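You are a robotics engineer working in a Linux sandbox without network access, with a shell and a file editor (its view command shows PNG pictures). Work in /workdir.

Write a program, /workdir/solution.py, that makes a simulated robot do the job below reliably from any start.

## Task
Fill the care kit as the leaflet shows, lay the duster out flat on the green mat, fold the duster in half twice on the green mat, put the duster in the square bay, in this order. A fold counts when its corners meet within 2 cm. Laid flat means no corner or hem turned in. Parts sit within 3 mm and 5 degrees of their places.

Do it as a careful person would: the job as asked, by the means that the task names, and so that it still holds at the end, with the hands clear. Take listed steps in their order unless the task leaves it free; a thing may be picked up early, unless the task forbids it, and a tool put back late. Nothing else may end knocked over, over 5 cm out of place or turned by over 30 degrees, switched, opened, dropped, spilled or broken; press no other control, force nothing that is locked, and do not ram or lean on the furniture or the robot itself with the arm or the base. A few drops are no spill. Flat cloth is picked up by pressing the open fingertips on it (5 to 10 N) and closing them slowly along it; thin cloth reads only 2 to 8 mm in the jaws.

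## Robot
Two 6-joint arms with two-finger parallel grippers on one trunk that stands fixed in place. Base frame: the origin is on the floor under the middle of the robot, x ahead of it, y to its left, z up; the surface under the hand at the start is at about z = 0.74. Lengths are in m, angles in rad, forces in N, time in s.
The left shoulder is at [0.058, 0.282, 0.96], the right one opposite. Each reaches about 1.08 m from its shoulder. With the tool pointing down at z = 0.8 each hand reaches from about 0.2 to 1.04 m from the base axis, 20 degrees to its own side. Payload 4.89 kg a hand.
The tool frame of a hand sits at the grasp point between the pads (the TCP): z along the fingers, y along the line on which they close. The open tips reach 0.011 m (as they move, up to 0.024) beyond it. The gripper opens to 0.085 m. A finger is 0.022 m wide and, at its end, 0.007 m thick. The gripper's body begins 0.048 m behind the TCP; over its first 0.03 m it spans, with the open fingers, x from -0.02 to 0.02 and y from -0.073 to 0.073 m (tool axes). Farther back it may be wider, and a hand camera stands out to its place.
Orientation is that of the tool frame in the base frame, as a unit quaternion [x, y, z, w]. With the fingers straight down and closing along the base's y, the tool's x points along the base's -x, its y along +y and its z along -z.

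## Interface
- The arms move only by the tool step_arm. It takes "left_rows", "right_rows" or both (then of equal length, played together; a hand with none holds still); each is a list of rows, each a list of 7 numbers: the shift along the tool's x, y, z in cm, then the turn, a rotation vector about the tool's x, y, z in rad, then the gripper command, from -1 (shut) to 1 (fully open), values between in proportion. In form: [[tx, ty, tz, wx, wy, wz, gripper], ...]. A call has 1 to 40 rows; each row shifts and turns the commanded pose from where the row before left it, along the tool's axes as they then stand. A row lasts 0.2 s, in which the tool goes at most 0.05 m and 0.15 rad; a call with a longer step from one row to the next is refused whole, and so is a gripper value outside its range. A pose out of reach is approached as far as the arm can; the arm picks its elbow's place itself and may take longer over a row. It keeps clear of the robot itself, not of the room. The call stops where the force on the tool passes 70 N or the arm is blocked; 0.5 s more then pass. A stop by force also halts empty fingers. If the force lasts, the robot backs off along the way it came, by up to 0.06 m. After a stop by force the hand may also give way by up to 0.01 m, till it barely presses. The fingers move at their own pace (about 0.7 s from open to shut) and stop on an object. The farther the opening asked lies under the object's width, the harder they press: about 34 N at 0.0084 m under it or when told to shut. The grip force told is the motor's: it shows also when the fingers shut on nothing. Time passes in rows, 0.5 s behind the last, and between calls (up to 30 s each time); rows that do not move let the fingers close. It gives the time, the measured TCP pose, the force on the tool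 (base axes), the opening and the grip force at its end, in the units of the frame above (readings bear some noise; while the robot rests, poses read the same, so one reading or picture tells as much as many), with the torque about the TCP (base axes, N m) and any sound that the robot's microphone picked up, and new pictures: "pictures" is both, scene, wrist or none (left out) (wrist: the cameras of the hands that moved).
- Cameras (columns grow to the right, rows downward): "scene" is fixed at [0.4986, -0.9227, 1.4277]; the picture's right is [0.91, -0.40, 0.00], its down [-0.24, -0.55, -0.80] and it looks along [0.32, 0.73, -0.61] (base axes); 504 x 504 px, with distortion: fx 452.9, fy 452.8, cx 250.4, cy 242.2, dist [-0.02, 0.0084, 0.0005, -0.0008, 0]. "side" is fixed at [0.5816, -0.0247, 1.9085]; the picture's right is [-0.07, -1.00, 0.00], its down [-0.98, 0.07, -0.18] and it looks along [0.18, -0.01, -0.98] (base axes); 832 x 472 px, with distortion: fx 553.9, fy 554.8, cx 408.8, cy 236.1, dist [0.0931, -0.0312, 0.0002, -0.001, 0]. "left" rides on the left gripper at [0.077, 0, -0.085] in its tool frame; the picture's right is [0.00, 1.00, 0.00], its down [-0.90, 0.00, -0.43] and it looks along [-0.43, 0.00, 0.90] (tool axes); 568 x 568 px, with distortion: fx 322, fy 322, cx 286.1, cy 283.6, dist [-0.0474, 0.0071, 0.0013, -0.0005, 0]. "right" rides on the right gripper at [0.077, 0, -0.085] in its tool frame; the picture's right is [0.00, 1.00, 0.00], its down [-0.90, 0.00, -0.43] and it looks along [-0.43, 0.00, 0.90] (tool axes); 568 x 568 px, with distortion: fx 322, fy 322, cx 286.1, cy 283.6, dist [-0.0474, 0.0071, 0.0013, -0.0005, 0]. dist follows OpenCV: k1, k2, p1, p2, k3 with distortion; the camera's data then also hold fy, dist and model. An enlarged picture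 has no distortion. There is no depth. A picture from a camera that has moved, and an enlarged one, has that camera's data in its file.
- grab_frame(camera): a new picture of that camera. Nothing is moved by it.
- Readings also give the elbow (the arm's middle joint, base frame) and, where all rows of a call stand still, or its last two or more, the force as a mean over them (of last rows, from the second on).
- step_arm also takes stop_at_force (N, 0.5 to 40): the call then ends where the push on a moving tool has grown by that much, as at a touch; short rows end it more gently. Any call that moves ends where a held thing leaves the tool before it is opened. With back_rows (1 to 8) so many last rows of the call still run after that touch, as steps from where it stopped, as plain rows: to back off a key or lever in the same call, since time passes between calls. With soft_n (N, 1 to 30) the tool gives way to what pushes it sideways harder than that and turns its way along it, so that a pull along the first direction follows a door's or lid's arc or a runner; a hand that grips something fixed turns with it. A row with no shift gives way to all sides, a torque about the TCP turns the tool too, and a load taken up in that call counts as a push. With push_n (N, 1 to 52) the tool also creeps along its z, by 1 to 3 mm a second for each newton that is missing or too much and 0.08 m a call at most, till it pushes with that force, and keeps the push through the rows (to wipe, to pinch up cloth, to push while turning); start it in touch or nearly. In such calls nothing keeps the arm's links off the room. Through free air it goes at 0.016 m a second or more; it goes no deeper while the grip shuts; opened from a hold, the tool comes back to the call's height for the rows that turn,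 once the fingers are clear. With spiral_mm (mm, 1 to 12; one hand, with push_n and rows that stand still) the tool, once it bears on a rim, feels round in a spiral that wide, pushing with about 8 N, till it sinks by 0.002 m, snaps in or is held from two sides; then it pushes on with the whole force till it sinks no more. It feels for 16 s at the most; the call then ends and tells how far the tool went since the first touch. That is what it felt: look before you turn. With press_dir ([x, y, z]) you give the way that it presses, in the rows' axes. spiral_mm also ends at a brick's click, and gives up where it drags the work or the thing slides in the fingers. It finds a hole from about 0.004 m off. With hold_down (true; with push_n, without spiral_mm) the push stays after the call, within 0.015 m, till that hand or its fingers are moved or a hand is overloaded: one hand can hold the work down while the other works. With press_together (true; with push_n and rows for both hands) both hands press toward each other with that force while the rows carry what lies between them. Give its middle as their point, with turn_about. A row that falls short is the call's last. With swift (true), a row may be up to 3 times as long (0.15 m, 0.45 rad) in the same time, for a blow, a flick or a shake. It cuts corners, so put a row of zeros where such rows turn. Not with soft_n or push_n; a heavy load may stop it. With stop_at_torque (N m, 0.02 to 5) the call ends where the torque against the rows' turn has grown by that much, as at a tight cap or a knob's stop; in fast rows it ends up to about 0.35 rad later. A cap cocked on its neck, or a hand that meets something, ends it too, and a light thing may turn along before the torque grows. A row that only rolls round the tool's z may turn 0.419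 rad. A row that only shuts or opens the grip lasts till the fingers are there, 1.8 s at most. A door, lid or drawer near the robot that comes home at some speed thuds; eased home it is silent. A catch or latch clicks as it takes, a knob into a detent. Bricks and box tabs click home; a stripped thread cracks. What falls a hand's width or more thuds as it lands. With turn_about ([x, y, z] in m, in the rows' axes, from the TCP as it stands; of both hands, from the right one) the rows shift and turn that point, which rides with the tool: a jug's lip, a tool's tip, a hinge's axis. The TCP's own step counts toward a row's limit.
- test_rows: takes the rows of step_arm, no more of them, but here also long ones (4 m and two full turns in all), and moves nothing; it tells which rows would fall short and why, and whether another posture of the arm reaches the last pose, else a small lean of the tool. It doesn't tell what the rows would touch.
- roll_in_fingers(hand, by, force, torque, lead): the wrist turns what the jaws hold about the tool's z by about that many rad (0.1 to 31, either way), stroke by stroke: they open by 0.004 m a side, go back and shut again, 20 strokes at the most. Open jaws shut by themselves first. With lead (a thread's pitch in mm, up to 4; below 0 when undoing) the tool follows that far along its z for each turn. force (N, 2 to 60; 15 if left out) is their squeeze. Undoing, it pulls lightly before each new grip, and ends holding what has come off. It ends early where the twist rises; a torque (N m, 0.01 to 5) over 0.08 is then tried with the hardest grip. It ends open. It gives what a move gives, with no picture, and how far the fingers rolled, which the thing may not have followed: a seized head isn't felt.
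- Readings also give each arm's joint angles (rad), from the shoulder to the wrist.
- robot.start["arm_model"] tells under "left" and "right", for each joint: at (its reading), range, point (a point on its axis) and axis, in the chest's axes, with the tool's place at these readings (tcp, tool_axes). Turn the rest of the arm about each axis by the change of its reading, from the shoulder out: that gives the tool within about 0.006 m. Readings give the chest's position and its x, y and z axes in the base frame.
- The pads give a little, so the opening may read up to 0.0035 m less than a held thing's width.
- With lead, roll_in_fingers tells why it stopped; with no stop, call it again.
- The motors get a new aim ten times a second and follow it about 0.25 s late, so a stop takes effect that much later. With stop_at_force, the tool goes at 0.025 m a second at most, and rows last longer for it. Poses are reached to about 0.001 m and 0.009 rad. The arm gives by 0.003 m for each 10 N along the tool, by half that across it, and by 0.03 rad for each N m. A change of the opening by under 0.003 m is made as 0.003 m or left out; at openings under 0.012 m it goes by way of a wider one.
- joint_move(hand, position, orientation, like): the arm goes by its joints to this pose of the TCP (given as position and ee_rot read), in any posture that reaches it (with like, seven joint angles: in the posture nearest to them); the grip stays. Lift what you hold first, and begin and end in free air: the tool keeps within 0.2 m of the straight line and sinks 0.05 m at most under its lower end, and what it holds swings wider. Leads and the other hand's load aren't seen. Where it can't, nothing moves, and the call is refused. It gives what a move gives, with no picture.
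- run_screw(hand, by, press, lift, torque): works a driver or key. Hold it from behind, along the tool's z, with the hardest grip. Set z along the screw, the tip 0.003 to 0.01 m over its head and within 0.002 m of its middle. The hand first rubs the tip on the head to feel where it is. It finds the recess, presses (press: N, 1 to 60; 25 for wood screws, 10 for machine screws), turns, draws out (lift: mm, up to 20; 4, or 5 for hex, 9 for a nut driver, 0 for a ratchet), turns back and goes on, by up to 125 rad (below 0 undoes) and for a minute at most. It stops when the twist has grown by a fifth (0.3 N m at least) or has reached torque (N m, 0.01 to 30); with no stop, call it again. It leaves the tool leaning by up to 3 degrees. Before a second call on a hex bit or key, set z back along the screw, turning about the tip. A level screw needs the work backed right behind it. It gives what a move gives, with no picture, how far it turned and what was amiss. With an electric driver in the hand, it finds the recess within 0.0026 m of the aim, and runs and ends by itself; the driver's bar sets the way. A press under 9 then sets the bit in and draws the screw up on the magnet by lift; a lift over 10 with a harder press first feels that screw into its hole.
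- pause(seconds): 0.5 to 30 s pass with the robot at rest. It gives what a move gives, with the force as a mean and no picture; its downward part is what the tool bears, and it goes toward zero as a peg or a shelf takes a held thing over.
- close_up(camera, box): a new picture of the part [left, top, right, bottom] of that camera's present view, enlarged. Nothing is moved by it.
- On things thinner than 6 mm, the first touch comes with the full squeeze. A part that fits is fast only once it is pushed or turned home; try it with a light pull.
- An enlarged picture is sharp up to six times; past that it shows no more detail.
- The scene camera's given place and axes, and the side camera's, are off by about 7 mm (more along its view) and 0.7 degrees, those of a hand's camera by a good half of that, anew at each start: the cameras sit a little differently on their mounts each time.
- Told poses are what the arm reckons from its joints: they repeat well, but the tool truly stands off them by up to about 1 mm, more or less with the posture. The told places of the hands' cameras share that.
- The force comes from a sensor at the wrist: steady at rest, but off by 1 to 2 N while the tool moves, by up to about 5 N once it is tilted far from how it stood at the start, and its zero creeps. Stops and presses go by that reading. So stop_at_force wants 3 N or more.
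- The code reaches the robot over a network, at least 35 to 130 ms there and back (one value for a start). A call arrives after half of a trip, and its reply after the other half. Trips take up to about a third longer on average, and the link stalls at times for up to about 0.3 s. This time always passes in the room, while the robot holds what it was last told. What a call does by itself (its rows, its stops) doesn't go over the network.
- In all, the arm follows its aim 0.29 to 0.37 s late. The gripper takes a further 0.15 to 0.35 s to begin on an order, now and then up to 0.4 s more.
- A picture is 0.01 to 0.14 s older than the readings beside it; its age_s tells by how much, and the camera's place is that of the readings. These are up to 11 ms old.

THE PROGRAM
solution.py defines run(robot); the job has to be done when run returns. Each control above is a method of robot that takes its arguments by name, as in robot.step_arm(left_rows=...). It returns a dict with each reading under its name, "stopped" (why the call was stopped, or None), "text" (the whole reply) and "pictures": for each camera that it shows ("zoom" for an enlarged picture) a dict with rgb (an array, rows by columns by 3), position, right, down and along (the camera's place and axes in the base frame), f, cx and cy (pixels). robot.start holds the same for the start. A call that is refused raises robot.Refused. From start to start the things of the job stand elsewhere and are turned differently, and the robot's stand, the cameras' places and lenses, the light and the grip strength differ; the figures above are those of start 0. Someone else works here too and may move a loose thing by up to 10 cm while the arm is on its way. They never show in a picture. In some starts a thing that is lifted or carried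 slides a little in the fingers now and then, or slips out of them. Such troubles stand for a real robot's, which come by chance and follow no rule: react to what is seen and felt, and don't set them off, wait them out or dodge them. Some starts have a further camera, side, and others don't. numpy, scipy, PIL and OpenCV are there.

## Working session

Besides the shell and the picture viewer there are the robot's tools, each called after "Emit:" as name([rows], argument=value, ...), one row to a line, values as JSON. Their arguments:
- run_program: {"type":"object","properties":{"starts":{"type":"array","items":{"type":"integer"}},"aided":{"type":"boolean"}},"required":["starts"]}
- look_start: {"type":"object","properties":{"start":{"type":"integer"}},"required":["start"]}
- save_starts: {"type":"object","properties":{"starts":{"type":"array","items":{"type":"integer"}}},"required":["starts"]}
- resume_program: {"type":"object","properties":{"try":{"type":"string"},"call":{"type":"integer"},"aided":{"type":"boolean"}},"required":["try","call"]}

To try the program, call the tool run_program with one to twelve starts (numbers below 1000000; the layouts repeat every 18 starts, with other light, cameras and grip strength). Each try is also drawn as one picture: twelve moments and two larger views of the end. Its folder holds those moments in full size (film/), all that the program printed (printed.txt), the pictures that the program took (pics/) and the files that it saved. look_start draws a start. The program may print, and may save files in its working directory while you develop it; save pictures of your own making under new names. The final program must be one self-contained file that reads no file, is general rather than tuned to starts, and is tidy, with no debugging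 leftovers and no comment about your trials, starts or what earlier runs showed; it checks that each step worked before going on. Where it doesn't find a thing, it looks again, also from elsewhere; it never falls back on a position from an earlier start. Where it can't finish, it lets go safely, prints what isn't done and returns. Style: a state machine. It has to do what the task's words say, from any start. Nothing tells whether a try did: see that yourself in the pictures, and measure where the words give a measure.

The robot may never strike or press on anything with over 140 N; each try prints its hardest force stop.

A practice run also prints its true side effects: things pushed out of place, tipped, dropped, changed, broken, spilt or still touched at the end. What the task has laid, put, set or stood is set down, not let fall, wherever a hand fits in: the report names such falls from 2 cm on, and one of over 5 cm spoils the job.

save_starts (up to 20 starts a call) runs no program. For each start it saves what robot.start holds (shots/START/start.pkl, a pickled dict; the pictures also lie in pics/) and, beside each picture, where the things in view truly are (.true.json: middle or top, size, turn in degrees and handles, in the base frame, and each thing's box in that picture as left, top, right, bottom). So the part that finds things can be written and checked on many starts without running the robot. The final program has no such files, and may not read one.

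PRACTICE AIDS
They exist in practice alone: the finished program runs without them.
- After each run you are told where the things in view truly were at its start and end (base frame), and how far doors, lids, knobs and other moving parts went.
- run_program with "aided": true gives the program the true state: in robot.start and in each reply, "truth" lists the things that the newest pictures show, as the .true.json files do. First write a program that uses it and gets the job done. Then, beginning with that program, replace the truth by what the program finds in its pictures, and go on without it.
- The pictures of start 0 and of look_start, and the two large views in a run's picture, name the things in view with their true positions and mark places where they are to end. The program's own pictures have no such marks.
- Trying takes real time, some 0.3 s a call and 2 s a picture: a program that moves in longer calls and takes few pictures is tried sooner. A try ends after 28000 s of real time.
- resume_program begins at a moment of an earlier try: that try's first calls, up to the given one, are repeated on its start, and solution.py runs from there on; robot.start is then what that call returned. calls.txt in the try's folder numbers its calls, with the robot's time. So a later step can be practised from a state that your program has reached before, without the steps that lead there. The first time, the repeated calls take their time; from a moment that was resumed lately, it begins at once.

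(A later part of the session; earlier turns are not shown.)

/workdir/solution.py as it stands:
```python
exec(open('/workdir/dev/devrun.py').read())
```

```bash
cd /workdir; cat src/c_parts.py src/d_tray.py; cat dev/devrun.py dev/exp.py dev/head.py dev/t4.py dev/t5.py dev/lib.py
```

```text
# ---------------------------------------------------------------- the parts of the kit

# Colours as limits (weights, low, high) on a pixel's tone less the bench's tone.
PAINTS = {
    "beech": ((RED + 0.25 * BLUE + 0.05 * LIGHT, 0.032, 0.13), (BLUE, -0.22, 0.14), (LIGHT, -0.7, 0.6)),
    "shaded beech": ((RED, 0.02, 0.18), (BLUE, -0.28, -0.09), (LIGHT, -1.4, -0.3)),
    "lid": ((RED, -1.6, -0.33), (BLUE - 0.2 * RED, 0.24, 0.36)),
    "steel": ((RED, -0.36, -0.14), (BLUE, 0.26, 0.52), (LIGHT, -0.45, 1.2)),
    "amber": ((RED, 0.2, 0.6), (BLUE, -0.9, -0.1), (LIGHT, -1.4, -0.15)),
    "black": ((RED, -0.28, -0.05), (BLUE, 0.22, 0.52), (LIGHT, -2.2, -0.65)),
    "felt": ((RED, -0.18, -0.04), (BLUE, 0.06, 0.3), (LIGHT, -0.9, 0.5)),
    "rosewood": ((RED + 0.3 * BLUE, 0.09, 0.55), (BLUE, -0.14, 0.42), (LIGHT, -1.8, -0.55)),
}


def likeness(view, paint):
    """For each pixel, from 0 to 1, how much of it shows the paint."""
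    if paint not in view.likeness:
        within = [(view.tone @ weights > low) & (view.tone @ weights < high)
                  for weights, low, high in PAINTS[paint]]
        view.likeness[paint] = cv2.GaussianBlur(np.all(within, 0).astype(np.float32), (0, 0), 0.8)
    return view.likeness[paint]


def lathed(paints, *profile):
    """Surface samples of a turned shape, its profile given as (radius, height) from below."""
    points, facets = [], []
    for a, b in zip(np.array(profile[:-1]), np.array(profile[1:])):
        count = int(np.ceil(norm(b - a) / 0.0025))
        for share in (np.arange(count) + 0.5) / count:
            radius, height = a + share * (b - a)
            around = ring(int(radius * 2000) + 6)
            slope = (b - a) * 2 * np.pi * radius / count / len(around)
            points.append(np.column_stack([radius * around, np.full(len(around), height)]))
            facets.append(np.column_stack([slope[1] * around, np.full(len(around), -slope[0])]))
    return paints, np.concatenate(points), np.concatenate(facets)


def block(paints, half, height, faces):
    """Surface samples of a box whose middle is so high: of its faces across the given axes."""
    points, facets = [], []
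    for axis in faces:
        counts = np.where(np.arange(3) == axis, 1, np.ceil(np.divide(half, 0.00125))).astype(int)
        grid = (np.indices(counts).reshape(3, -1).T + 0.5) / counts * 2 - 1
        for normal in (np.eye(3)[axis], -np.eye(3)[axis])[:1 + (axis < 2)]:
            points.append((grid + normal) * half + height * UP)
            facets.append(np.tile(normal * 4 * np.prod(half) / half[axis] / len(grid), (len(grid), 1)))
    return paints, np.concatenate(points), np.concatenate(facets)


class Part:
    """Size, grasp height of the fingertips, pocket (in the tray's frame) and looks of a part."""

    def __init__(self, name, length, width, height, tips, pocket, skin, grooved=False):
        self.name, self.length, self.width, self.height = name, length, width, height
        self.tips, self.pocket, self.skin, self.grooved = tips, np.array(pocket), skin, grooved
        self.round = length == width
        self.postures = (False, True) if height > length else (False,)

    def toppled(self):
        """The measures of the part when it lies on its side."""
        return Part(self.name, self.height, self.width, self.width, self.width / 2 - 0.006, self.pocket, [])


PARTS = (
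    Part("brush", 0.076, 0.032, 0.032, 0.0165, (0.1032, 0.0086),
         [block(["beech"], (0.037, 0.015, 0.007), 0.0245, (2,)),
          block(["beech", "shaded beech"], (0.0375, 0.0155, 0.006), 0.0235, (0, 1))]),
    Part("tin", 0.055, 0.055, 0.026, 0.0145, (0.1032, 0.0657),
         [lathed(["lid"], (0.0205, 0.026), (0.0, 0.026)),
          lathed(["steel"], (0.0275, 0.022), (0.0265, 0.0255), (0.0245, 0.026))]),
    Part("slicker", 0.024, 0.024, 0.062, 0.019, (0.1032, -0.0794),
         [lathed(["rosewood"], (0.0, 0.0), (0.012, 0.0), (0.012, 0.058), (0.009, 0.062), (0.0, 0.062))], grooved=True),
    Part("bottle", 0.034, 0.034, 0.078, 0.019, (0.1032, -0.0375),
         [lathed(["amber"], (0.0, 0.0), (0.017, 0.0), (0.017, 0.01)),
          lathed(["amber"], (0.017, 0.048), (0.017, 0.052), (0.011, 0.06)),
          lathed(["black"], (0.0105, 0.061), (0.0105, 0.078), (0.0, 0.078))]),
)


def match_part(part, views, poses, floor, lying):
    """For each pose (x, y, yaw): the area in pixels that fits the part's looks, and the whole area."""
    fitting, whole = np.zeros((2, len(poses)))
    turns = Rot.from_euler("z", poses[:, 2:]) * Rot.from_euler("y", np.pi / 2 * lying)
    turns = turns.as_matrix().transpose(0, 2, 1)
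    middles = lifted(poses, floor + (part.width if lying else part.height) / 2)[:, None]
    for paints, points, facets in part.skin:
        points, facets = middles + (points - part.height / 2 * UP) @ turns, facets @ turns
        for view in views:
            rays = view.place - points
            area = np.maximum(np.sum(facets * rays, -1), 0) / norm(rays) ** 3 * view.focal[0] ** 2
            area *= view.sees(points) & (points[..., 2] > BENCH_Z + INSERT_HEIGHT * (floor > 0))
            uv = view.pixels(points)
            fitting += np.sum(area * np.max([view.at(uv, likeness(view, p)) for p in paints], 0), -1)
            whole += area.sum(-1)
    return fitting, whole


def fit_part(part, views, start, floor=0.0, lying=False):
    """Climbs from the place start to the pose that fits best. Gives (pose, fitting area, share)."""
    turnable = lying or not part.round
    poses = np.array([[*start, yaw] for yaw in np.arange(0, 2 * np.pi, 0.4 if turnable else 7)])
    moves = np.vstack([np.zeros(3), np.pad(ring(6), ((0, 0), (0, 1)))] + [(0, 0, 25), (0, 0, -25)] * turnable)
    step = 0.008
    for count in range(40):
        fitting, whole = match_part(part, views, poses, floor, lying)
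        best = np.argmax(2 * fitting - whole)
        pose, area, share = poses[best], fitting[best], fitting[best] / (whole[best] + 1e-9)
        if count and best == 0:
            step /= 2
        if step < 0.0002:
            break
        poses = pose + step * moves
    return pose, area, share


def spot_part(part, view, region):
    """Rough places, best first, where the picture shows the part's main paint within the plan region."""
    points = lifted(region.xy, part.height * 0.8)
    paint = part.skin[0][0][0]
    votes = view.at(view.pixels(points), likeness(view, paint)) * view.sees(points)
    votes = ndimage.gaussian_filter(votes, 0.3 * part.width / region.cell, mode="constant")
    peaks = (votes == ndimage.maximum_filter(votes, int(0.05 / region.cell))) & (votes > 0.2)
    return region.xy[peaks][np.argsort(-votes[peaks])][:4]


def grooves_ahead(part, view, pose, floor):
    """Whether the upper, grooved half of a lying part is the one that its yaw points to."""
    along, aside = np.meshgrid(np.linspace(-0.42, 0.42, 104) * part.height, np.linspace(-0.35, 0.35, 9) * part.width)
    points = lifted(placed(np.stack([along, aside], -1), pose), floor + 0.9 * part.width)
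    back, ahead = np.split(np.abs(np.gradient(view.tones_at(points) @ LIGHT, axis=1)).mean(0), 2)
    return ahead.sum() > back.sum()


# ---------------------------------------------------------------- the tray

TRAY_HALF = np.array([0.15, 0.105])
TRAY_WALL, TRAY_HEIGHT, TRAY_FLOOR = 0.004, 0.022, 0.005
INSERT_HEIGHT, INSERT_EDGE = 0.017, 0.06
BAY_MIDDLE, BAY_HALF = np.array([-0.042, 0.0]), 0.1


def spot_tray(view, mat):
    """Rough pose of the tray, its pockets at the far end, or None."""
    plan = Plan(placed((0.0, -0.33), mat), 0.3, 0.3, 0.003)
    points = lifted(plan.xy, INSERT_HEIGHT)
    felt, hide = (view.at(view.pixels(points), likeness(view, paint)) for paint in ("felt", "rosewood"))
    votes = view.sees(points) * (2 * np.maximum(felt, hide) - 1).astype(np.float32)
    size = TRAY_HALF[::-1] * 2 / plan.cell
    best, pose = 0.3 * size.prod(), None
    for yaw in mat[2] + np.radians(np.arange(-40, 41, 2)):
        stencil = np.zeros((131, 131), np.float32)
        cv2.fillConvexPoly(stencil, cv2.boxPoints(((65, 65), size, -np.degrees(yaw))).round().astype(int), 1)
        score = cv2.filter2D(votes, -1, stencil * size.prod() / stencil.sum(), borderType=cv2.BORDER_CONSTANT)
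        if score.max() > best:
            best = score.max()
            pose = np.append(plan.xy[np.unravel_index(score.argmax(), score.shape)], yaw)
    return pose


def tray_edges(view, pose, empty):
    """Edges of the tray as (image that rises across them, points, normals, least slope, weight)."""
    rim, outward = box_outline(*(TRAY_HALF - TRAY_WALL), 40, trim=0.01)
    facing = np.sum((view.place[:2] - placed(rim, pose)) * placed(outward, (0, 0, pose[2])), -1) < 0
    foot = np.where(rim[:, 0] > INSERT_EDGE, INSERT_HEIGHT, TRAY_FLOOR)
    not_felt = ~morph(np.abs(view.tone @ RED + 0.1) < 0.14, cv2.MORPH_OPEN, 3)
    yield not_felt, np.column_stack([rim, np.where(facing, foot, TRAY_HEIGHT)]), outward, 0.05, 0.3
    step = np.column_stack([np.full(30, INSERT_EDGE), np.linspace(-0.09, 0.09, 30), np.full(30, INSERT_HEIGHT)])
    yield view.rgb.sum(-1), step, np.tile((1.0, 0.0), (30, 1)), 2.0, 0.5
    for part in empty:
        if part.round:
            outward = ring(48)
            border = outward * (part.width / 2 + 0.0006)
        else:
            border, outward = box_outline(0.0367, 0.0157, 12, trim=0.003)
        points = np.column_stack([border + part.pocket, np.full(len(border), INSERT_HEIGHT)])
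        yield view.rgb.sum(-1), points, outward, 2.0, 1.0


def fit_tray(view, pose, empty):
    """Fits the tray's walls and the pockets of the parts in empty. Gives its pose, or None.

    The tray's level is left a little free: that takes up the camera's error in depth.
    """
    state = np.append(pose, 0.0)
    for reach in (0.012, 0.005, 0.002, 0.0015):
        rows = []
        for image, local, normals, least, weight in tray_edges(view, state, empty):
            points = lifted(placed(local, state), state[3]) + local[:, 2:] * UP
            edge, slope = find_steps(view, image, points, placed(normals, (0, 0, state[2])), reach)
            rows.append(np.hstack([edge, local, weight * normals])[slope > least])
        edge, local, normals = np.split(np.concatenate(rows), (2, 5), axis=1)
        if np.abs(normals).sum(0).min() < 8:
            return None

        def misses(s):
            off = view.onto(edge, BENCH_Z + s[3] + local[:, 2]) - placed(local, s)
            return np.append(np.sum(off * placed(normals, (0, 0, s[2])), -1), 0.05 * s[3])

        state = least_squares(misses, state, loss="cauchy", f_scale=reach / 6, x_scale=0.001, max_nfev=25).x
    return state[:3] if np.median(np.abs(misses(state))) < 0.0004 and abs(state[3]) < 0.008 else None
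import sys, inspect, functools, traceback
exec(open('/workdir/dev/lib.py').read())
T0=time.time(); LOG=open('log.txt','w')
def log(*a): print(*a,file=LOG,flush=True)
def short(x):
    if isinstance(x,Shape): return 'S'
    if isinstance(x,View): return 'V'
    if isinstance(x,Part): return x.name
    if isinstance(x,Rot): return 'R'
    if isinstance(x,np.ndarray): return str(np.round(x,4).tolist()) if x.size<9 else 'A%s'%(x.shape,)
    if isinstance(x,(float,np.floating)): return '%.4g'%x
    if isinstance(x,dict): return '{'+','.join('%s:%s'%(k,short(v)) for k,v in x.items())+'}'
    if isinstance(x,(list,tuple)): return '('+','.join(map(short,x[:8]))+')'
    if inspect.ismethod(x): return x.__name__
    return str(x)[:40]
TRUTH={}
class Proxy:
    def __init__(s,r): s.r=r; s.start=r.start; s.Refused=r.Refused; s.n=0; s.note(r.start)
    def note(s,r):
        for t in r.get('truth') or []: TRUTH[t['name'].split()[-1]]=t
    def __getattr__(s,name):
        def call(**k):
            r=getattr(s.r,name)(**k); s.n+=1; s.note(r)
            who='<'.join(f.function for f in inspect.stack(0)[1:6] if f.function not in('together','move','call','wrapped','run','<module>','_run_code','_run_module_as_main'))
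            if name=='step_arm':
                hs=[h for h in HANDS if h+'_rows' in k]
                log('   #%d t=%.0f/%.0f'%(s.n,r['clock'],time.time()-T0),who,{a:b for a,b in k.items() if 'rows' not in a} or '',*['%s%s F%s w%.1f'%(h[0],np.round(r[h+'_position'],4).tolist(),r[h+'_wrist_force'],1000*r[h+'_gripper_width']) for h in hs],('STOP '+r['stopped'][:90]) if r['stopped'] else '')
                m=re.search(r'[^\n]*(short|reach|block|itself)[^\n]*',r['text'])
                if m: log('   TEXT',m.group(0)[:400])
            elif name=='grab_frame':
                tr={t['name'].split()[-1]:t for t in r.get('truth') or []}
                log('   #%d pic'%s.n,k['camera'],*['%s%s%s'%(n,t['centre'],' TILT%s'%t['tilt'] if t.get('tilt') else '') for n,t in tr.items() if n in WATCH and 'centre' in t],*([tr['duster']['own_corners'],tr['duster']['lies_open'],tr['duster']['top_z']] if 'duster' in tr and 'cloth' in WATCH else []))
            return r
        return call
WATCH={'tin','brush','bottle','slicker','tray'}
def trace(cls,*names):
    for n in names:
        def mk(f,n):
            @functools.wraps(f)
            def wrapped(*a,**k):
                r=f(*a,**k); log(n+short(a[1:] if cls else a),'->',short(r)); return r
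            return wrapped
        if cls: setattr(cls,n,mk(getattr(cls,n),n))
        else: globals()[n]=mk(globals()[n],n)
trace(Kit,'find_part','stage_part','insert_part','check_part','check_kit','stand_part_up','inspect','is_seated','grasp','seat','carry')
trace(None,'fit_tray','fit_mat','fit_bench_edge')
_cal=Station.calibrate
def calibrate(self,hand):
    _cal(self,hand); pickle.dump(dict(mount=self.mount,bench=self.bench,mat=self.mat),open('cal.pkl','wb'))
Station.calibrate=calibrate

def drawshape(views,shape,centre,half=0.27,extra=(),cell=0.001):
    plan=Plan(centre,half*0.8,half,cell); im=views[0].at(views[0].pixels(lifted(plan.xy,0.003)),views[0].rgb).clip(0,255).astype(np.uint8).copy()
    def px(p): q=(np.asarray(p)[:2]-plan.origin)/plan.cell; return int(round(q[1])),int(round(q[0]))
    for t in shape.tips:
        if t.flat: cv2.putText(im,'%.0f'%(t.cut*1000),px(t.xy-0.014*t.inward+(0.006,-0.01)),0,0.6,(255,255,255),2)
    for p in extra: cv2.circle(im,px(p),5,(255,0,255),1)
    return im
NS=[0]; LASTV=[]
def corners(): return np.array(TRUTH['duster']['own_corners']) if 'duster' in TRUTH else np.zeros((0,3))
def record(shape,tag=''):
    d=TRUTH.get('duster',{})
    im=drawshape(shape.views,shape,shape.middle,extra=corners())
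    cv2.putText(im,'%s.%d %s a%.3f o%s'%(START,NS[0],tag,shape.area,d.get('lies_open')),(4,16),0,0.55,(255,255,255),2)
    cv2.imwrite('s%02d.png'%NS[0],im[:,:,::-1])
    K=corners(); D=[round(1000*norm(K[i]-K[j])) for i,j in ((0,1),(2,3),(0,3),(1,2),(0,2),(1,3))] if len(K) else ''
    log('SHAPE',NS[0],tag,'area %.3f'%shape.area,'open',d.get('lies_open'),'top',d.get('top_z'),'box',short(shape.pose),np.round(2000*shape.half).tolist(),'flaw %.0f'%(1000*shape.flaw),'cuts',[round(1000*t.cut) for t in shape.tips if t.flat],'D',D,'corners',K.tolist()); NS[0]+=1
_find=Duster.find
def find(self):
    shape=_find(self); record(shape); return shape
Duster.find=find
_lac=Duster.look_at_corners
def lac(self):
    shape=_lac(self); NS[0]-=1; record(shape,'c'); return shape
Duster.look_at_corners=lac
trace(Spreading,'survey','lay_by_corner','lay_by_hem','best_pair','diagonal','finish','brush_corners','untuck','turn_round','stretch')
trace(Duster,'pinch','carry','pull_taut')
trace(Folding,'fold_once','fold_again','pack','turn_strip','check_strip','check_packet','check_bay','start_over','fetch'); trace(Folding,'feed_into_jaws'); trace(Spreading,'smooth')
START=int(re.search(r'start(\d+)',os.getcwd()).group(1)) if 'start' in os.getcwd() else 0
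V={}
_run=run
def run(robot):
    _run(Proxy(robot))
def skip_kit():
    def find_part(self):
        st=self.station; c=st.mat[1]; k=0; st.look('left',(0.7,c+0.33),0.3)
        for name,w in (('tin',.055),('brush',.032),('bottle',.034),('slicker',.024)):
            t=TRUTH[name]; xy=np.array(t['centre'][:2])
            if xy[1]<c+0.42 and xy[0]>0.65 or xy[1]<c+0.3:
                yaw=wrap(np.radians(t['yaw']-90),np.pi) if name=='brush' else 0
                to=np.array([0.62+0.07*k,c+0.555]); k+=1
                self.arms.move('left',*self.arms.approach('left',lifted(xy,0.04),tool(yaw),min(w+0.025,OPEN)),Aim(gap=w-0.01))
                self.arms.move('left',*self.arms.approach('left',lifted(to,0.042),tool(1.57)),Aim(gap=OPEN),Aim(lifted(to,CLEAR)))
        return self.then
    Kit.find_part=find_part
def resumed(robot,run):
    C=pickle.load(open('/workdir/runs/%s/cal.pkl'%run,'rb')); st=Station(Proxy(robot)); st.mount,st.bench,st.mat=C['mount'],C['bench'],C['mat']; st.edge=-0.215
    for h in HANDS: st.arms.gap[h]=SHUT if st.arms.width(h)<0.01 else min(st.arms.width(h),OPEN)
    return st
def turn_no(name):
    f='/workdir/dev/count_'+name; n=int(open(f).read()) if os.path.exists(f) else 0; open(f,'w').write(str(n+1)); return n
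def job(robot,run):
    st=resumed(robot,run); du=Duster(st); sp=Spreading(du); kit=Kit(st,sp.survey); kit.waiting=[]; kit.tray=np.array([0.78,round(st.mat[1],2)-0.31,0.0])
    fo=Folding(du,kit,sp); sp.then=fo.fold_once; du.expected=sp.home
    return st,du,sp,fo
def play(state):
    while state is not None: state=state()
NZ=[0]
def zoom(st,hand,xy,half=0.04,tag=''):
    v=View(st.robot.grab_frame(camera=hand)['pictures'][hand],mount=st.mount[hand]); u=v.pixels(lifted(xy,0.004)); r=norm(v.pixels(lifted(np.add(xy[:2],(0,half)),0.004))-u)
    box=[int(np.clip(a,0,567)) for a in (u[0]-r,u[1]-r,u[0]+r,u[1]+r)]
    im=np.asarray(st.robot.close_up(camera=hand,box=box)['pictures']['zoom']['rgb']).copy()
    cv2.putText(im,tag,(4,26),0,0.9,(255,255,255),2); cv2.imwrite('z%02d.png'%NZ[0],im[:,:,::-1]); NZ[0]+=1; log('ZOOM',tag,corners().tolist())
def scene(st,xy,tag='',h=0.07,half=0.24,cam='scene'):
    v=View(st.robot.start['pictures'][cam] if cam in st.robot.start.get('pictures',{}) else st.robot.grab_frame(camera=cam)['pictures'][cam],on_hand=False)
    u=v.pixels(lifted(xy,h)); r=half*v.focal[0]/norm(lifted(xy,h)-v.place)
    box=[int(np.clip(a,0,503)) for a in (u[0]-r,u[1]-r*0.8,u[0]+r,u[1]+r*0.8)]
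    im=np.asarray(st.robot.close_up(camera=cam,box=box)['pictures']['zoom']['rgb']).copy()
    cv2.putText(im,tag,(4,26),0,0.9,(255,255,255),2); cv2.imwrite('z%02d.png'%NZ[0],im[:,:,::-1]); NZ[0]+=1; log('SCENE',tag,corners().tolist())
exec(open('/workdir/dev/exp.py').read())
V.update(rounds=22,restarts=0,slack=0.006)
_cp=Folding.check_packet
def cp(self):
    r=_cp(self); zoom(self.station,'left',self.duster.shape.middle,0.11,'%d packet'%START); return r
Folding.check_packet=cp
skip_kit()
_fp=Kit.find_part
def fp(self):
    self.tray=np.array([0.78,round(self.station.mat[1],2)-0.31,0.0]); return _fp(self)
Kit.find_part=fp
def truth(st):
    st.robot.grab_frame(camera='scene'); return corners().copy()
def close(st,hand,target,tag,half=0.05):
    v=View(st.robot.grab_frame(camera=hand)['pictures'][hand],mount=st.mount[hand]); u=v.pixels(target); r=half*v.focal[0]/norm(target-v.place)
    box=[int(np.clip(a,0,567)) for a in (u[0]-r,u[1]-r,u[0]+r,u[1]+r)]
    im=np.asarray(st.robot.close_up(camera=hand,box=box)['pictures']['zoom']['rgb']).copy()
    cv2.putText(im,tag,(4,40),0,1.4,(255,255,255),3); cv2.imwrite('z%02d.png'%NZ[0],im[:,:,::-1]); NZ[0]+=1
exec(open('/workdir/dev/lib.py').read())
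ims=[]
def relief(shape,view,margin=0.016):
    plan=Plan((0,0),*(shape.half-margin),0.001); pts=lifted(placed(plan.xy,shape.pose),0.008)
    light=view.tones_at(pts)@LIGHT; seen=morph(view.sees(pts),cv2.MORPH_ERODE,6)
    r=(ndimage.gaussian_filter(light,4)-ndimage.gaussian_filter(light,1))*seen
    return r,seen
for run in sys.argv[2:]:
  for d in sorted(glob.glob('/workdir/runs/%s_*'%run),key=lambda d:int(d.split('start')[1])):
    L=open(d+'/log.txt').read().split('\n'); name=d.split('/')[-1]
    for i,l in enumerate(L):
        if re.match(sys.argv[1],l):
            ns=[]
            for k in range(i-1,0,-1):
                m=re.search(r'#(\d+) pic',L[k])
                if m: ns.append(int(m.group(1)))
                if re.match(r'\w+\(\)',L[k]) : break
            vs=[load(name,n) for n in ns[::-1]]; s=Shape(vs,Plan((0.8,0),0.32,0.75,0.002)); row=[]; out=[]
            for v in vs:
                r,seen=relief(s,v); row.append(cv2.resize(np.dstack([128+r*1500]*3).clip(0,255),(116,116))); out.append('%.3f/%d'%(np.percentile(np.abs(r),99.5),(r>0.03).sum()))
            print(name,l[:12],out); im=np.hstack(row+[np.zeros((116,116,3))]*(5-len(row)))[:,:580].astype(np.uint8).copy(); cv2.putText(im,name[9:],(2,14),0,0.5,(255,0,0),1); ims.append(im)
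tile(ims,3)
exec(open('/workdir/dev/lib.py').read())
def extent(view,corner):
    plan=Plan(corner.xy,0.035,0.035,0.0005); pts=lifted(plan.xy,0.001)
    y=view.at(view.pixels(pts),is_yellow(view).astype(np.float32))>0.5
    out=-(plan.xy[y]-corner.xy)@corner.inward
    return np.sort(out)[-60] if view.sees(lifted(corner.xy)) and y.sum()>100 else np.nan
R=[]
for run in sys.argv[1:]:
  for d in sorted(glob.glob('/workdir/runs/%s_*'%run),key=lambda d:int(d.split('start')[1])):
    L=open(d+'/log.txt').read().split('\n'); name=d.split('/')[-1]
    for i,l in enumerate(L):
        if re.match(r'stretch\(\) -> fold_once',l):
            ns=[]
            for k in range(i-1,0,-1):
                m=re.search(r'#(\d+) pic',L[k])
                if m: ns.append(int(m.group(1)))
                if re.match(r'\w+\(\)',L[k]) : break
            K=np.array(ast.literal_eval(L[i-1].split('corners')[1].strip()))
            vs=[load(name,n) for n in ns[::-1]]; s=Shape(vs,Plan((0.8,0),0.32,0.75,0.002)); out=[]
            for c in s.box_corners():
                z=K[np.argmin(norm(K[:,:2]-c.xy)),2]-0.741
                steep=min(vs,key=lambda v:norm(v.place[:2]-c.xy)); w=vs[0]
                tan=((w.place[:2]-c.xy)@c.inward)/(w.place[2]-0.74)
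                h=(extent(w,c)-extent(steep,c))/tan; R.append((z,h,c.cut,tan)); out.append('z%2.0f h%5.1f cut%.0f'%(1000*z,1000*h,1000*c.cut))
            print(name,' | '.join(out))
R=np.array(R); R=R[~np.isnan(R[:,1])]; print(np.corrcoef(R.T)[0], np.std(R[:,1]-R[:,0]))
import glob,os,pickle,json,time,sys
for _f in sorted(glob.glob('/workdir/src/[a-y]_*.py')): exec(compile(open(_f).read(),_f,'exec'))
np.set_printoptions(precision=4,suppress=True,linewidth=200)
def tile(ims,cols,out='/workdir/dev/m.png',H=None):
    ims=[np.clip(i,0,255).astype(np.uint8) for i in ims]
    if H: ims=[cv2.resize(i,(int(i.shape[1]*H/i.shape[0]),H),interpolation=cv2.INTER_AREA) for i in ims]
    h=max(i.shape[0] for i in ims); ims=[np.pad(i,((0,h-i.shape[0]),(0,0),(0,0))) for i in ims]
    rows=[np.hstack(ims[i:i+cols]) for i in range(0,len(ims),cols)]
    W=max(r.shape[1] for r in rows)
    cv2.imwrite(out,np.vstack([np.pad(r,((0,0),(0,W-r.shape[1]),(0,0))) for r in rows])[:,:,::-1])
import re,ast
def picfile(run,n):
    L=[int(m) for m in re.findall(r'#(\d+) pic',open('/workdir/runs/%s/log.txt'%run).read())]
    F=[f for f in sorted(glob.glob('/workdir/runs/%s/pics/*.png'%run),key=lambda f:int(os.path.basename(f).split('_')[0])) if not os.path.basename(f).startswith('000') and 'zoom' not in f]
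    return F[L.index(n)]
def load(run,n):
    f=picfile(run,n); p=json.load(open(f[:-3]+'json')); p['rgb']=cv2.imread(f)[:,:,::-1]; h=f.split('_')[-1][:-4]
    txt=open('/workdir/runs/%s/log.txt'%run).read()
    cal='/workdir/runs/%s/cal.pkl'%run
    if os.path.exists(cal):
        C=pickle.load(open(cal,'rb')); return View(p,mount=C['mount'][h],bench=C['bench'][h])
    M=[ast.literal_eval(m) for m in re.findall(r'fit_mat.*-> (.*)',txt)]
    rgb=cv2.imread(picfile(run,3 if h=='left' else 10))[:,:,::-1].astype(np.float32)
    return View(p,mount=np.array(M[h=='right'][1]),bench=np.median(tones(rgb[is_wood(rgb)]),0))
```

```bash
cd /workdir; timeout 500 python3 dev/t5.py 060; cat dev/offs.py; python3 dev/offs.py 060
```

```text
060_start97 z 7 h  3.2 cut3 | z 0 h -2.7 cut6 | z 0 h  1.1 cut2 | z 8 h  7.1 cut7
060_start99 z 0 h  3.2 cut4 | z 0 h  3.5 cut4 | z 0 h  7.0 cut4 | z 9 h 12.1 cut5
060_start100 z 0 h  0.1 cut1 | z 8 h  3.5 cut5 | z 0 h -1.0 cut1 | z 0 h  1.3 cut3
060_start101 z 4 h  4.4 cut2 | z15 h 11.7 cut10 | z 0 h  1.0 cut2 | z 4 h  4.3 cut2
060_start102 z 0 h  3.2 cut1 | z 1 h  6.9 cut9 | z 0 h  2.1 cut2 | z 0 h  1.8 cut6
060_start103 z 2 h  6.2 cut9 | z 9 h 10.7 cut8 | z 0 h  0.8 cut3 | z 7 h  5.6 cut1
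060_start104 z 5 h  4.1 cut4 | z 0 h  1.2 cut2 | z 7 h  5.5 cut7 | z 2 h  3.6 cut1
060_start105 z 0 h  3.4 cut2 | z 9 h 17.1 cut8 | z 0 h  3.9 cut4 | z 0 h  2.6 cut1
060_start106 z 3 h  3.2 cut2 | z 0 h  1.7 cut6 | z 1 h  0.1 cut1 | z18 h 17.4 cut9
060_start107 z 0 h  1.2 cut4 | z 0 h -1.0 cut1 | z 0 h  3.6 cut7 | z 0 h  1.0 cut3
[1.     0.8141 0.5686 0.1536] 0.002682561953745335
import re,sys,glob,ast
import numpy as np
for d in sorted(glob.glob('/workdir/runs/%s_*'%sys.argv[1]),key=lambda d:int(d.split('start')[1])):
    L=open(d+'/log.txt').read().split('\n'); strip=None; last=None; rows=[]
    for l in L:
        if l.startswith('SHAPE'):
            K=np.array(ast.literal_eval(l.split('corners')[1].strip())); box=re.search(r'box (\[.*?\]) \[([\d.]+), ([\d.]+)\] flaw (\d+)',l)
            if len(K): last=(K,ast.literal_eval(box.group(1)),box.group(2),box.group(3),box.group(4),l.split()[1])
        if l.startswith('turn_strip'): strip=last
        if strip and re.match(r'check_packet|check_bay',l) and last is not strip:
            K0=strip[0]; far=np.argsort(-K0[:,0])[:2]; near=np.argsort(K0[:,0])[:2]
            K=last[0]; a=last[1][2]+(np.pi/2 if 'bay' in l else 0); R=np.array([[np.cos(a),np.sin(a)],[-np.sin(a),np.cos(a)]])
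            P=np.column_stack([(K[:,:2]-K[far,:2].mean(0))@R.T,K[:,2]-.741])*1000
            print(d.split('start')[1],last[5],l[6:9],'strip',strip[2],strip[3],'box',last[2],last[3],'flaw',last[4],'far',*[P[i].round().astype(int).tolist() for i in far],'near',*[P[i].round().astype(int).tolist() for i in near],'shift',(P[near,:2].mean(0)).round(), l.split('->')[1])
97 15 pac strip 294.0 147.0 box 146.0 149.0 flaw 2 far [1, 1, 3] [-1, -1, 5] near [9, -8, 18] [-65, -72, 6] shift [-28. -40.]  pack
97 16 bay strip 294.0 147.0 box 150.0 149.0 flaw 3 far [1, 0, 7] [-1, 0, 9] near [6, -9, 20] [-71, -73, 10] shift [-32. -41.]  check_all
99 11 pac strip 296.0 148.0 box 146.0 152.0 flaw 2 far [1, 0, 0] [-1, 0, 2] near [8, -8, 10] [2, -12, 17] shift [  5. -10.]  pack
99 12 bay strip 296.0 148.0 box 153.0 150.0 flaw 4 far [0, 0, 5] [0, 0, 7] near [9, -9, 16] [5, -14, 23] shift [  7. -12.]  check_all
100 7 pac strip 294.0 146.0 box 147.0 145.0 flaw 2 far [1, 1, 0] [-1, -1, 2] near [11, -2, 8] [6, -2, 8] shift [ 8. -2.]  pack
100 8 bay strip 294.0 146.0 box 149.0 150.0 flaw 2 far [1, 1, 5] [-1, -1, 7] near [8, -2, 12] [4, -2, 13] shift [ 6. -2.]  check_all
101 8 pac strip 299.0 147.0 box 147.0 148.0 flaw 2 far [-2, 0, 0] [2, 0, 5] near [8, -7, 9] [7, -3, 6] shift [ 7. -5.]  pack
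101 9 bay strip 299.0 147.0 box 151.0 152.0 flaw 2 far [-3, 0, 5] [3, 0, 9] near [5, -4, 15] [7, -2, 10] shift [ 6. -3.]  check_all
102 7 pac strip 298.0 148.0 box 148.0 148.0 flaw 2 far [2, 1, 2] [-2, -1, 3] near [12, -2, 2] [4, 1, 6] shift [ 8. -0.]  pack
102 8 bay strip 298.0 148.0 box 161.0 81.0 flaw 4 far [3, 1, 7] [-3, -1, 8] near [11, -3, 7] [4, -1, 11] shift [ 7. -2.]  start_over
103 19 pac strip 296.0 148.0 box 148.0 147.0 flaw 2 far [0, 4, 0] [0, -4, 12] near [0, 6, 13] [-10, 3, 20] shift [-5.  4.]  pack
103 20 bay strip 296.0 148.0 box 150.0 150.0 flaw 3 far [-1, 2, 5] [1, -2, 13] near [0, 4, 15] [-10, 2, 23] shift [-5.  3.]  check_all
104 8 pac strip 297.0 147.0 box 149.0 149.0 flaw 2 far [1, -1, 1] [-1, 1, 0] near [4, 1, 15] [5, -4, 2] shift [ 5. -1.]  pack
104 9 bay strip 297.0 147.0 box 151.0 152.0 flaw 2 far [0, -1, 6] [0, 1, 5] near [0, 4, 16] [2, 1, 7] shift [1. 2.]  check_all
105 17 pac strip 295.0 148.0 box 148.0 146.0 flaw 2 far [0, 1, 5] [0, -1, 9] near [1, -7, 11] [6, -4, 11] shift [ 3. -5.]  pack
105 18 bay strip 295.0 148.0 box 150.0 151.0 flaw 2 far [0, 1, 8] [0, -1, 14] near [3, -9, 15] [4, -3, 15] shift [ 3. -6.]  check_all
106 11 pac strip 297.0 147.0 box 148.0 147.0 flaw 2 far [0, 0, 0] [0, 0, 4] near [12, -7, 5] [-37, -80, 4] shift [-13. -43.]  pack
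106 12 bay strip 297.0 147.0 box 150.0 151.0 flaw 2 far [0, 0, 5] [0, 0, 8] near [9, -4, 9] [-7, -16, 34] shift [  1. -10.]  check_all
107 9 pac strip 297.0 147.0 box 150.0 150.0 flaw 2 far [1, -1, 4] [-1, 1, 1] near [11, 0, 9] [12, -5, 8] shift [12. -3.]  pack
107 10 bay strip 297.0 147.0 box 151.0 153.0 flaw 2 far [0, -2, 9] [0, 2, 6] near [7, 0, 16] [7, -3, 15] shift [ 7. -1.]  check_all
```

```bash
cd /workdir; grep -h TEXT runs/060_*/log.txt | cut -c1-330 | sort | uniq -c | sort -rn | head -12; cat dev/build.py dev/ops.py
```

```text
      2    TEXT right hand out of reach, approached as far as the arm can: row 22 (row 22: joint 3 at its end (1 is at the shoulder); short by 0.001 m and 0.122 rad)
      2    TEXT right hand out of reach, approached as far as the arm can: row 22 (row 22: joint 3 at its end (1 is at the shoulder); short by 0.0 m and 0.105 rad)
      1    TEXT right hand out of reach, approached as far as the arm can: row 5 (row 5: joint 3 at its end (1 is at the shoulder); short by 0.006 m and 0.0 rad)
      1    TEXT right hand out of reach, approached as far as the arm can: row 23 (row 23: joint 3 at its end (1 is at the shoulder); short by 0.001 m and 0.07 rad)
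      1    TEXT right hand out of reach, approached as far as the arm can: row 22 (row 22: joint 3 at its end (1 is at the shoulder); short by 0.001 m and 0.105 rad)
      1    TEXT right hand out of reach, approached as far as the arm can: row 22 (row 22: joint 3 at its end (1 is at the shoulder); short by 0.001 m and 0.07 rad)
      1    TEXT right hand out of reach, approached as far as the arm can: row 22 (row 22: joint 3 at its end (1 is at the shoulder); short by 0.0 m and 0.14 rad)
      1    TEXT right hand out of reach, approached as far as the arm can: row 21 (row 21: joint 3 at its end (1 is at the shoulder); short by 0.001 m and 0.07 rad)
      1    TEXT right hand out of reach, approached as far as the arm can: row 21 (row 21: joint 3 at its end (1 is at the shoulder); short by 0.0 m and 0.105 rad)
      1    TEXT right hand out of reach, approached as far as the arm can: row 2 (row 2: joint 3 at its end (1 is at the shoulder); short by 0.032 m and 0.0 rad)
      1    TEXT right hand out of reach, approached as far as the arm can: row 2 (row 2: joint 3 at its end (1 is at the shoulder); short by 0.025 m and 0.0 rad)
      1    TEXT right hand out of reach, approached as far as the arm can: row 2 (row 2: joint 3 at its end (1 is at the shoulder); short by 0.009 m and 0.0 rad)
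import glob,re,sys
s=''.join(open(f).read() for f in sorted(glob.glob('/workdir/src/[a-y]_*.py')))
s=re.sub(r"\n *play \+= V\.get\('slack', 0\.0\)","",s)
s=re.sub(r"V\.get\('\w+', ([^()]+)\)",r"\1",s)
assert 'V.get' not in s
open(sys.argv[1] if sys.argv[1:] else '/workdir/solution.py','w').write(s); compile(s,'solution.py','exec'); print(len(s.split('\n')),'lines; longest',max(map(len,s.split('\n'))))
import re,sys,glob,ast
import numpy as np
for d in sorted(glob.glob('/workdir/runs/%s_*'%sys.argv[1]),key=lambda d:int(d.split('start')[1])):
    if sys.argv[2:] and d.split('start')[1] not in sys.argv[2:]: continue
    L=open(d+'/log.txt').read().split('\n'); out=[]; S={}
    for l in L:
        if l.startswith('SHAPE'):
            n=int(l.split()[1]); a=float(re.search(r'area ([\d.]+)',l).group(1)); K=np.array(ast.literal_eval(l.split('corners')[1].strip()))
            box=re.search(r'\] \[([\d.]+), ([\d.]+)\] flaw',l); cuts=re.search(r'cuts (\[.*?\])',l).group(1)
            t='%d:%.2f'%(n,a)
            if len(K):
                z=''.join(' %d'%round(1000*(k[2]-.741)) for k in K)
                D=np.linalg.norm(K[:,None]-K,axis=2)*1000; D2=np.linalg.norm(K[:,None,:2]-K[:,:2],axis=2)*1000
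                if a>0.84: t+=' %sx%s c%s z%s'%(box.group(1)[:-2],box.group(2)[:-2],cuts.replace(' ',''),z)
                elif D.max()<90: t+=' %sx%s F2 3D%d xy%d z%s'%(box.group(1)[:-2],box.group(2)[:-2],D.max(),D2.max(),z)
                elif min(max(D[0,1],D[2,3]),max(D[0,3],D[1,2]))<60 and a>0.44: t+=' %sx%s F1 3D%d xy%d z%s'%(box.group(1)[:-2],box.group(2)[:-2],min(max(D[0,1],D[2,3]),max(D[0,3],D[1,2])),min(max(D2[0,1],D2[2,3]),max(D2[0,3],D2[1,2])),z)
            if n in S: out[S[n]]='['+t+']'
            else: S[n]=len(out); out.append('['+t+']')
        m=re.match(r'finish\((\w+),.*,(\w+)\)',l)
        if m: out.append(m.group(1)+('' if m.group(2)=='True' else '-FAIL'))
        m=re.match(r'(smooth|brush_corners|untuck|turn_round|rub_corners|stretch|start_over|fold_once|fold_again|turn_strip|pack|\w+_x)\(',l)
        if m and m.group(1) not in('fold_once',): out.append(m.group(1)[:6])
    print(d.split('_')[-1],' '.join(out)); print()
```

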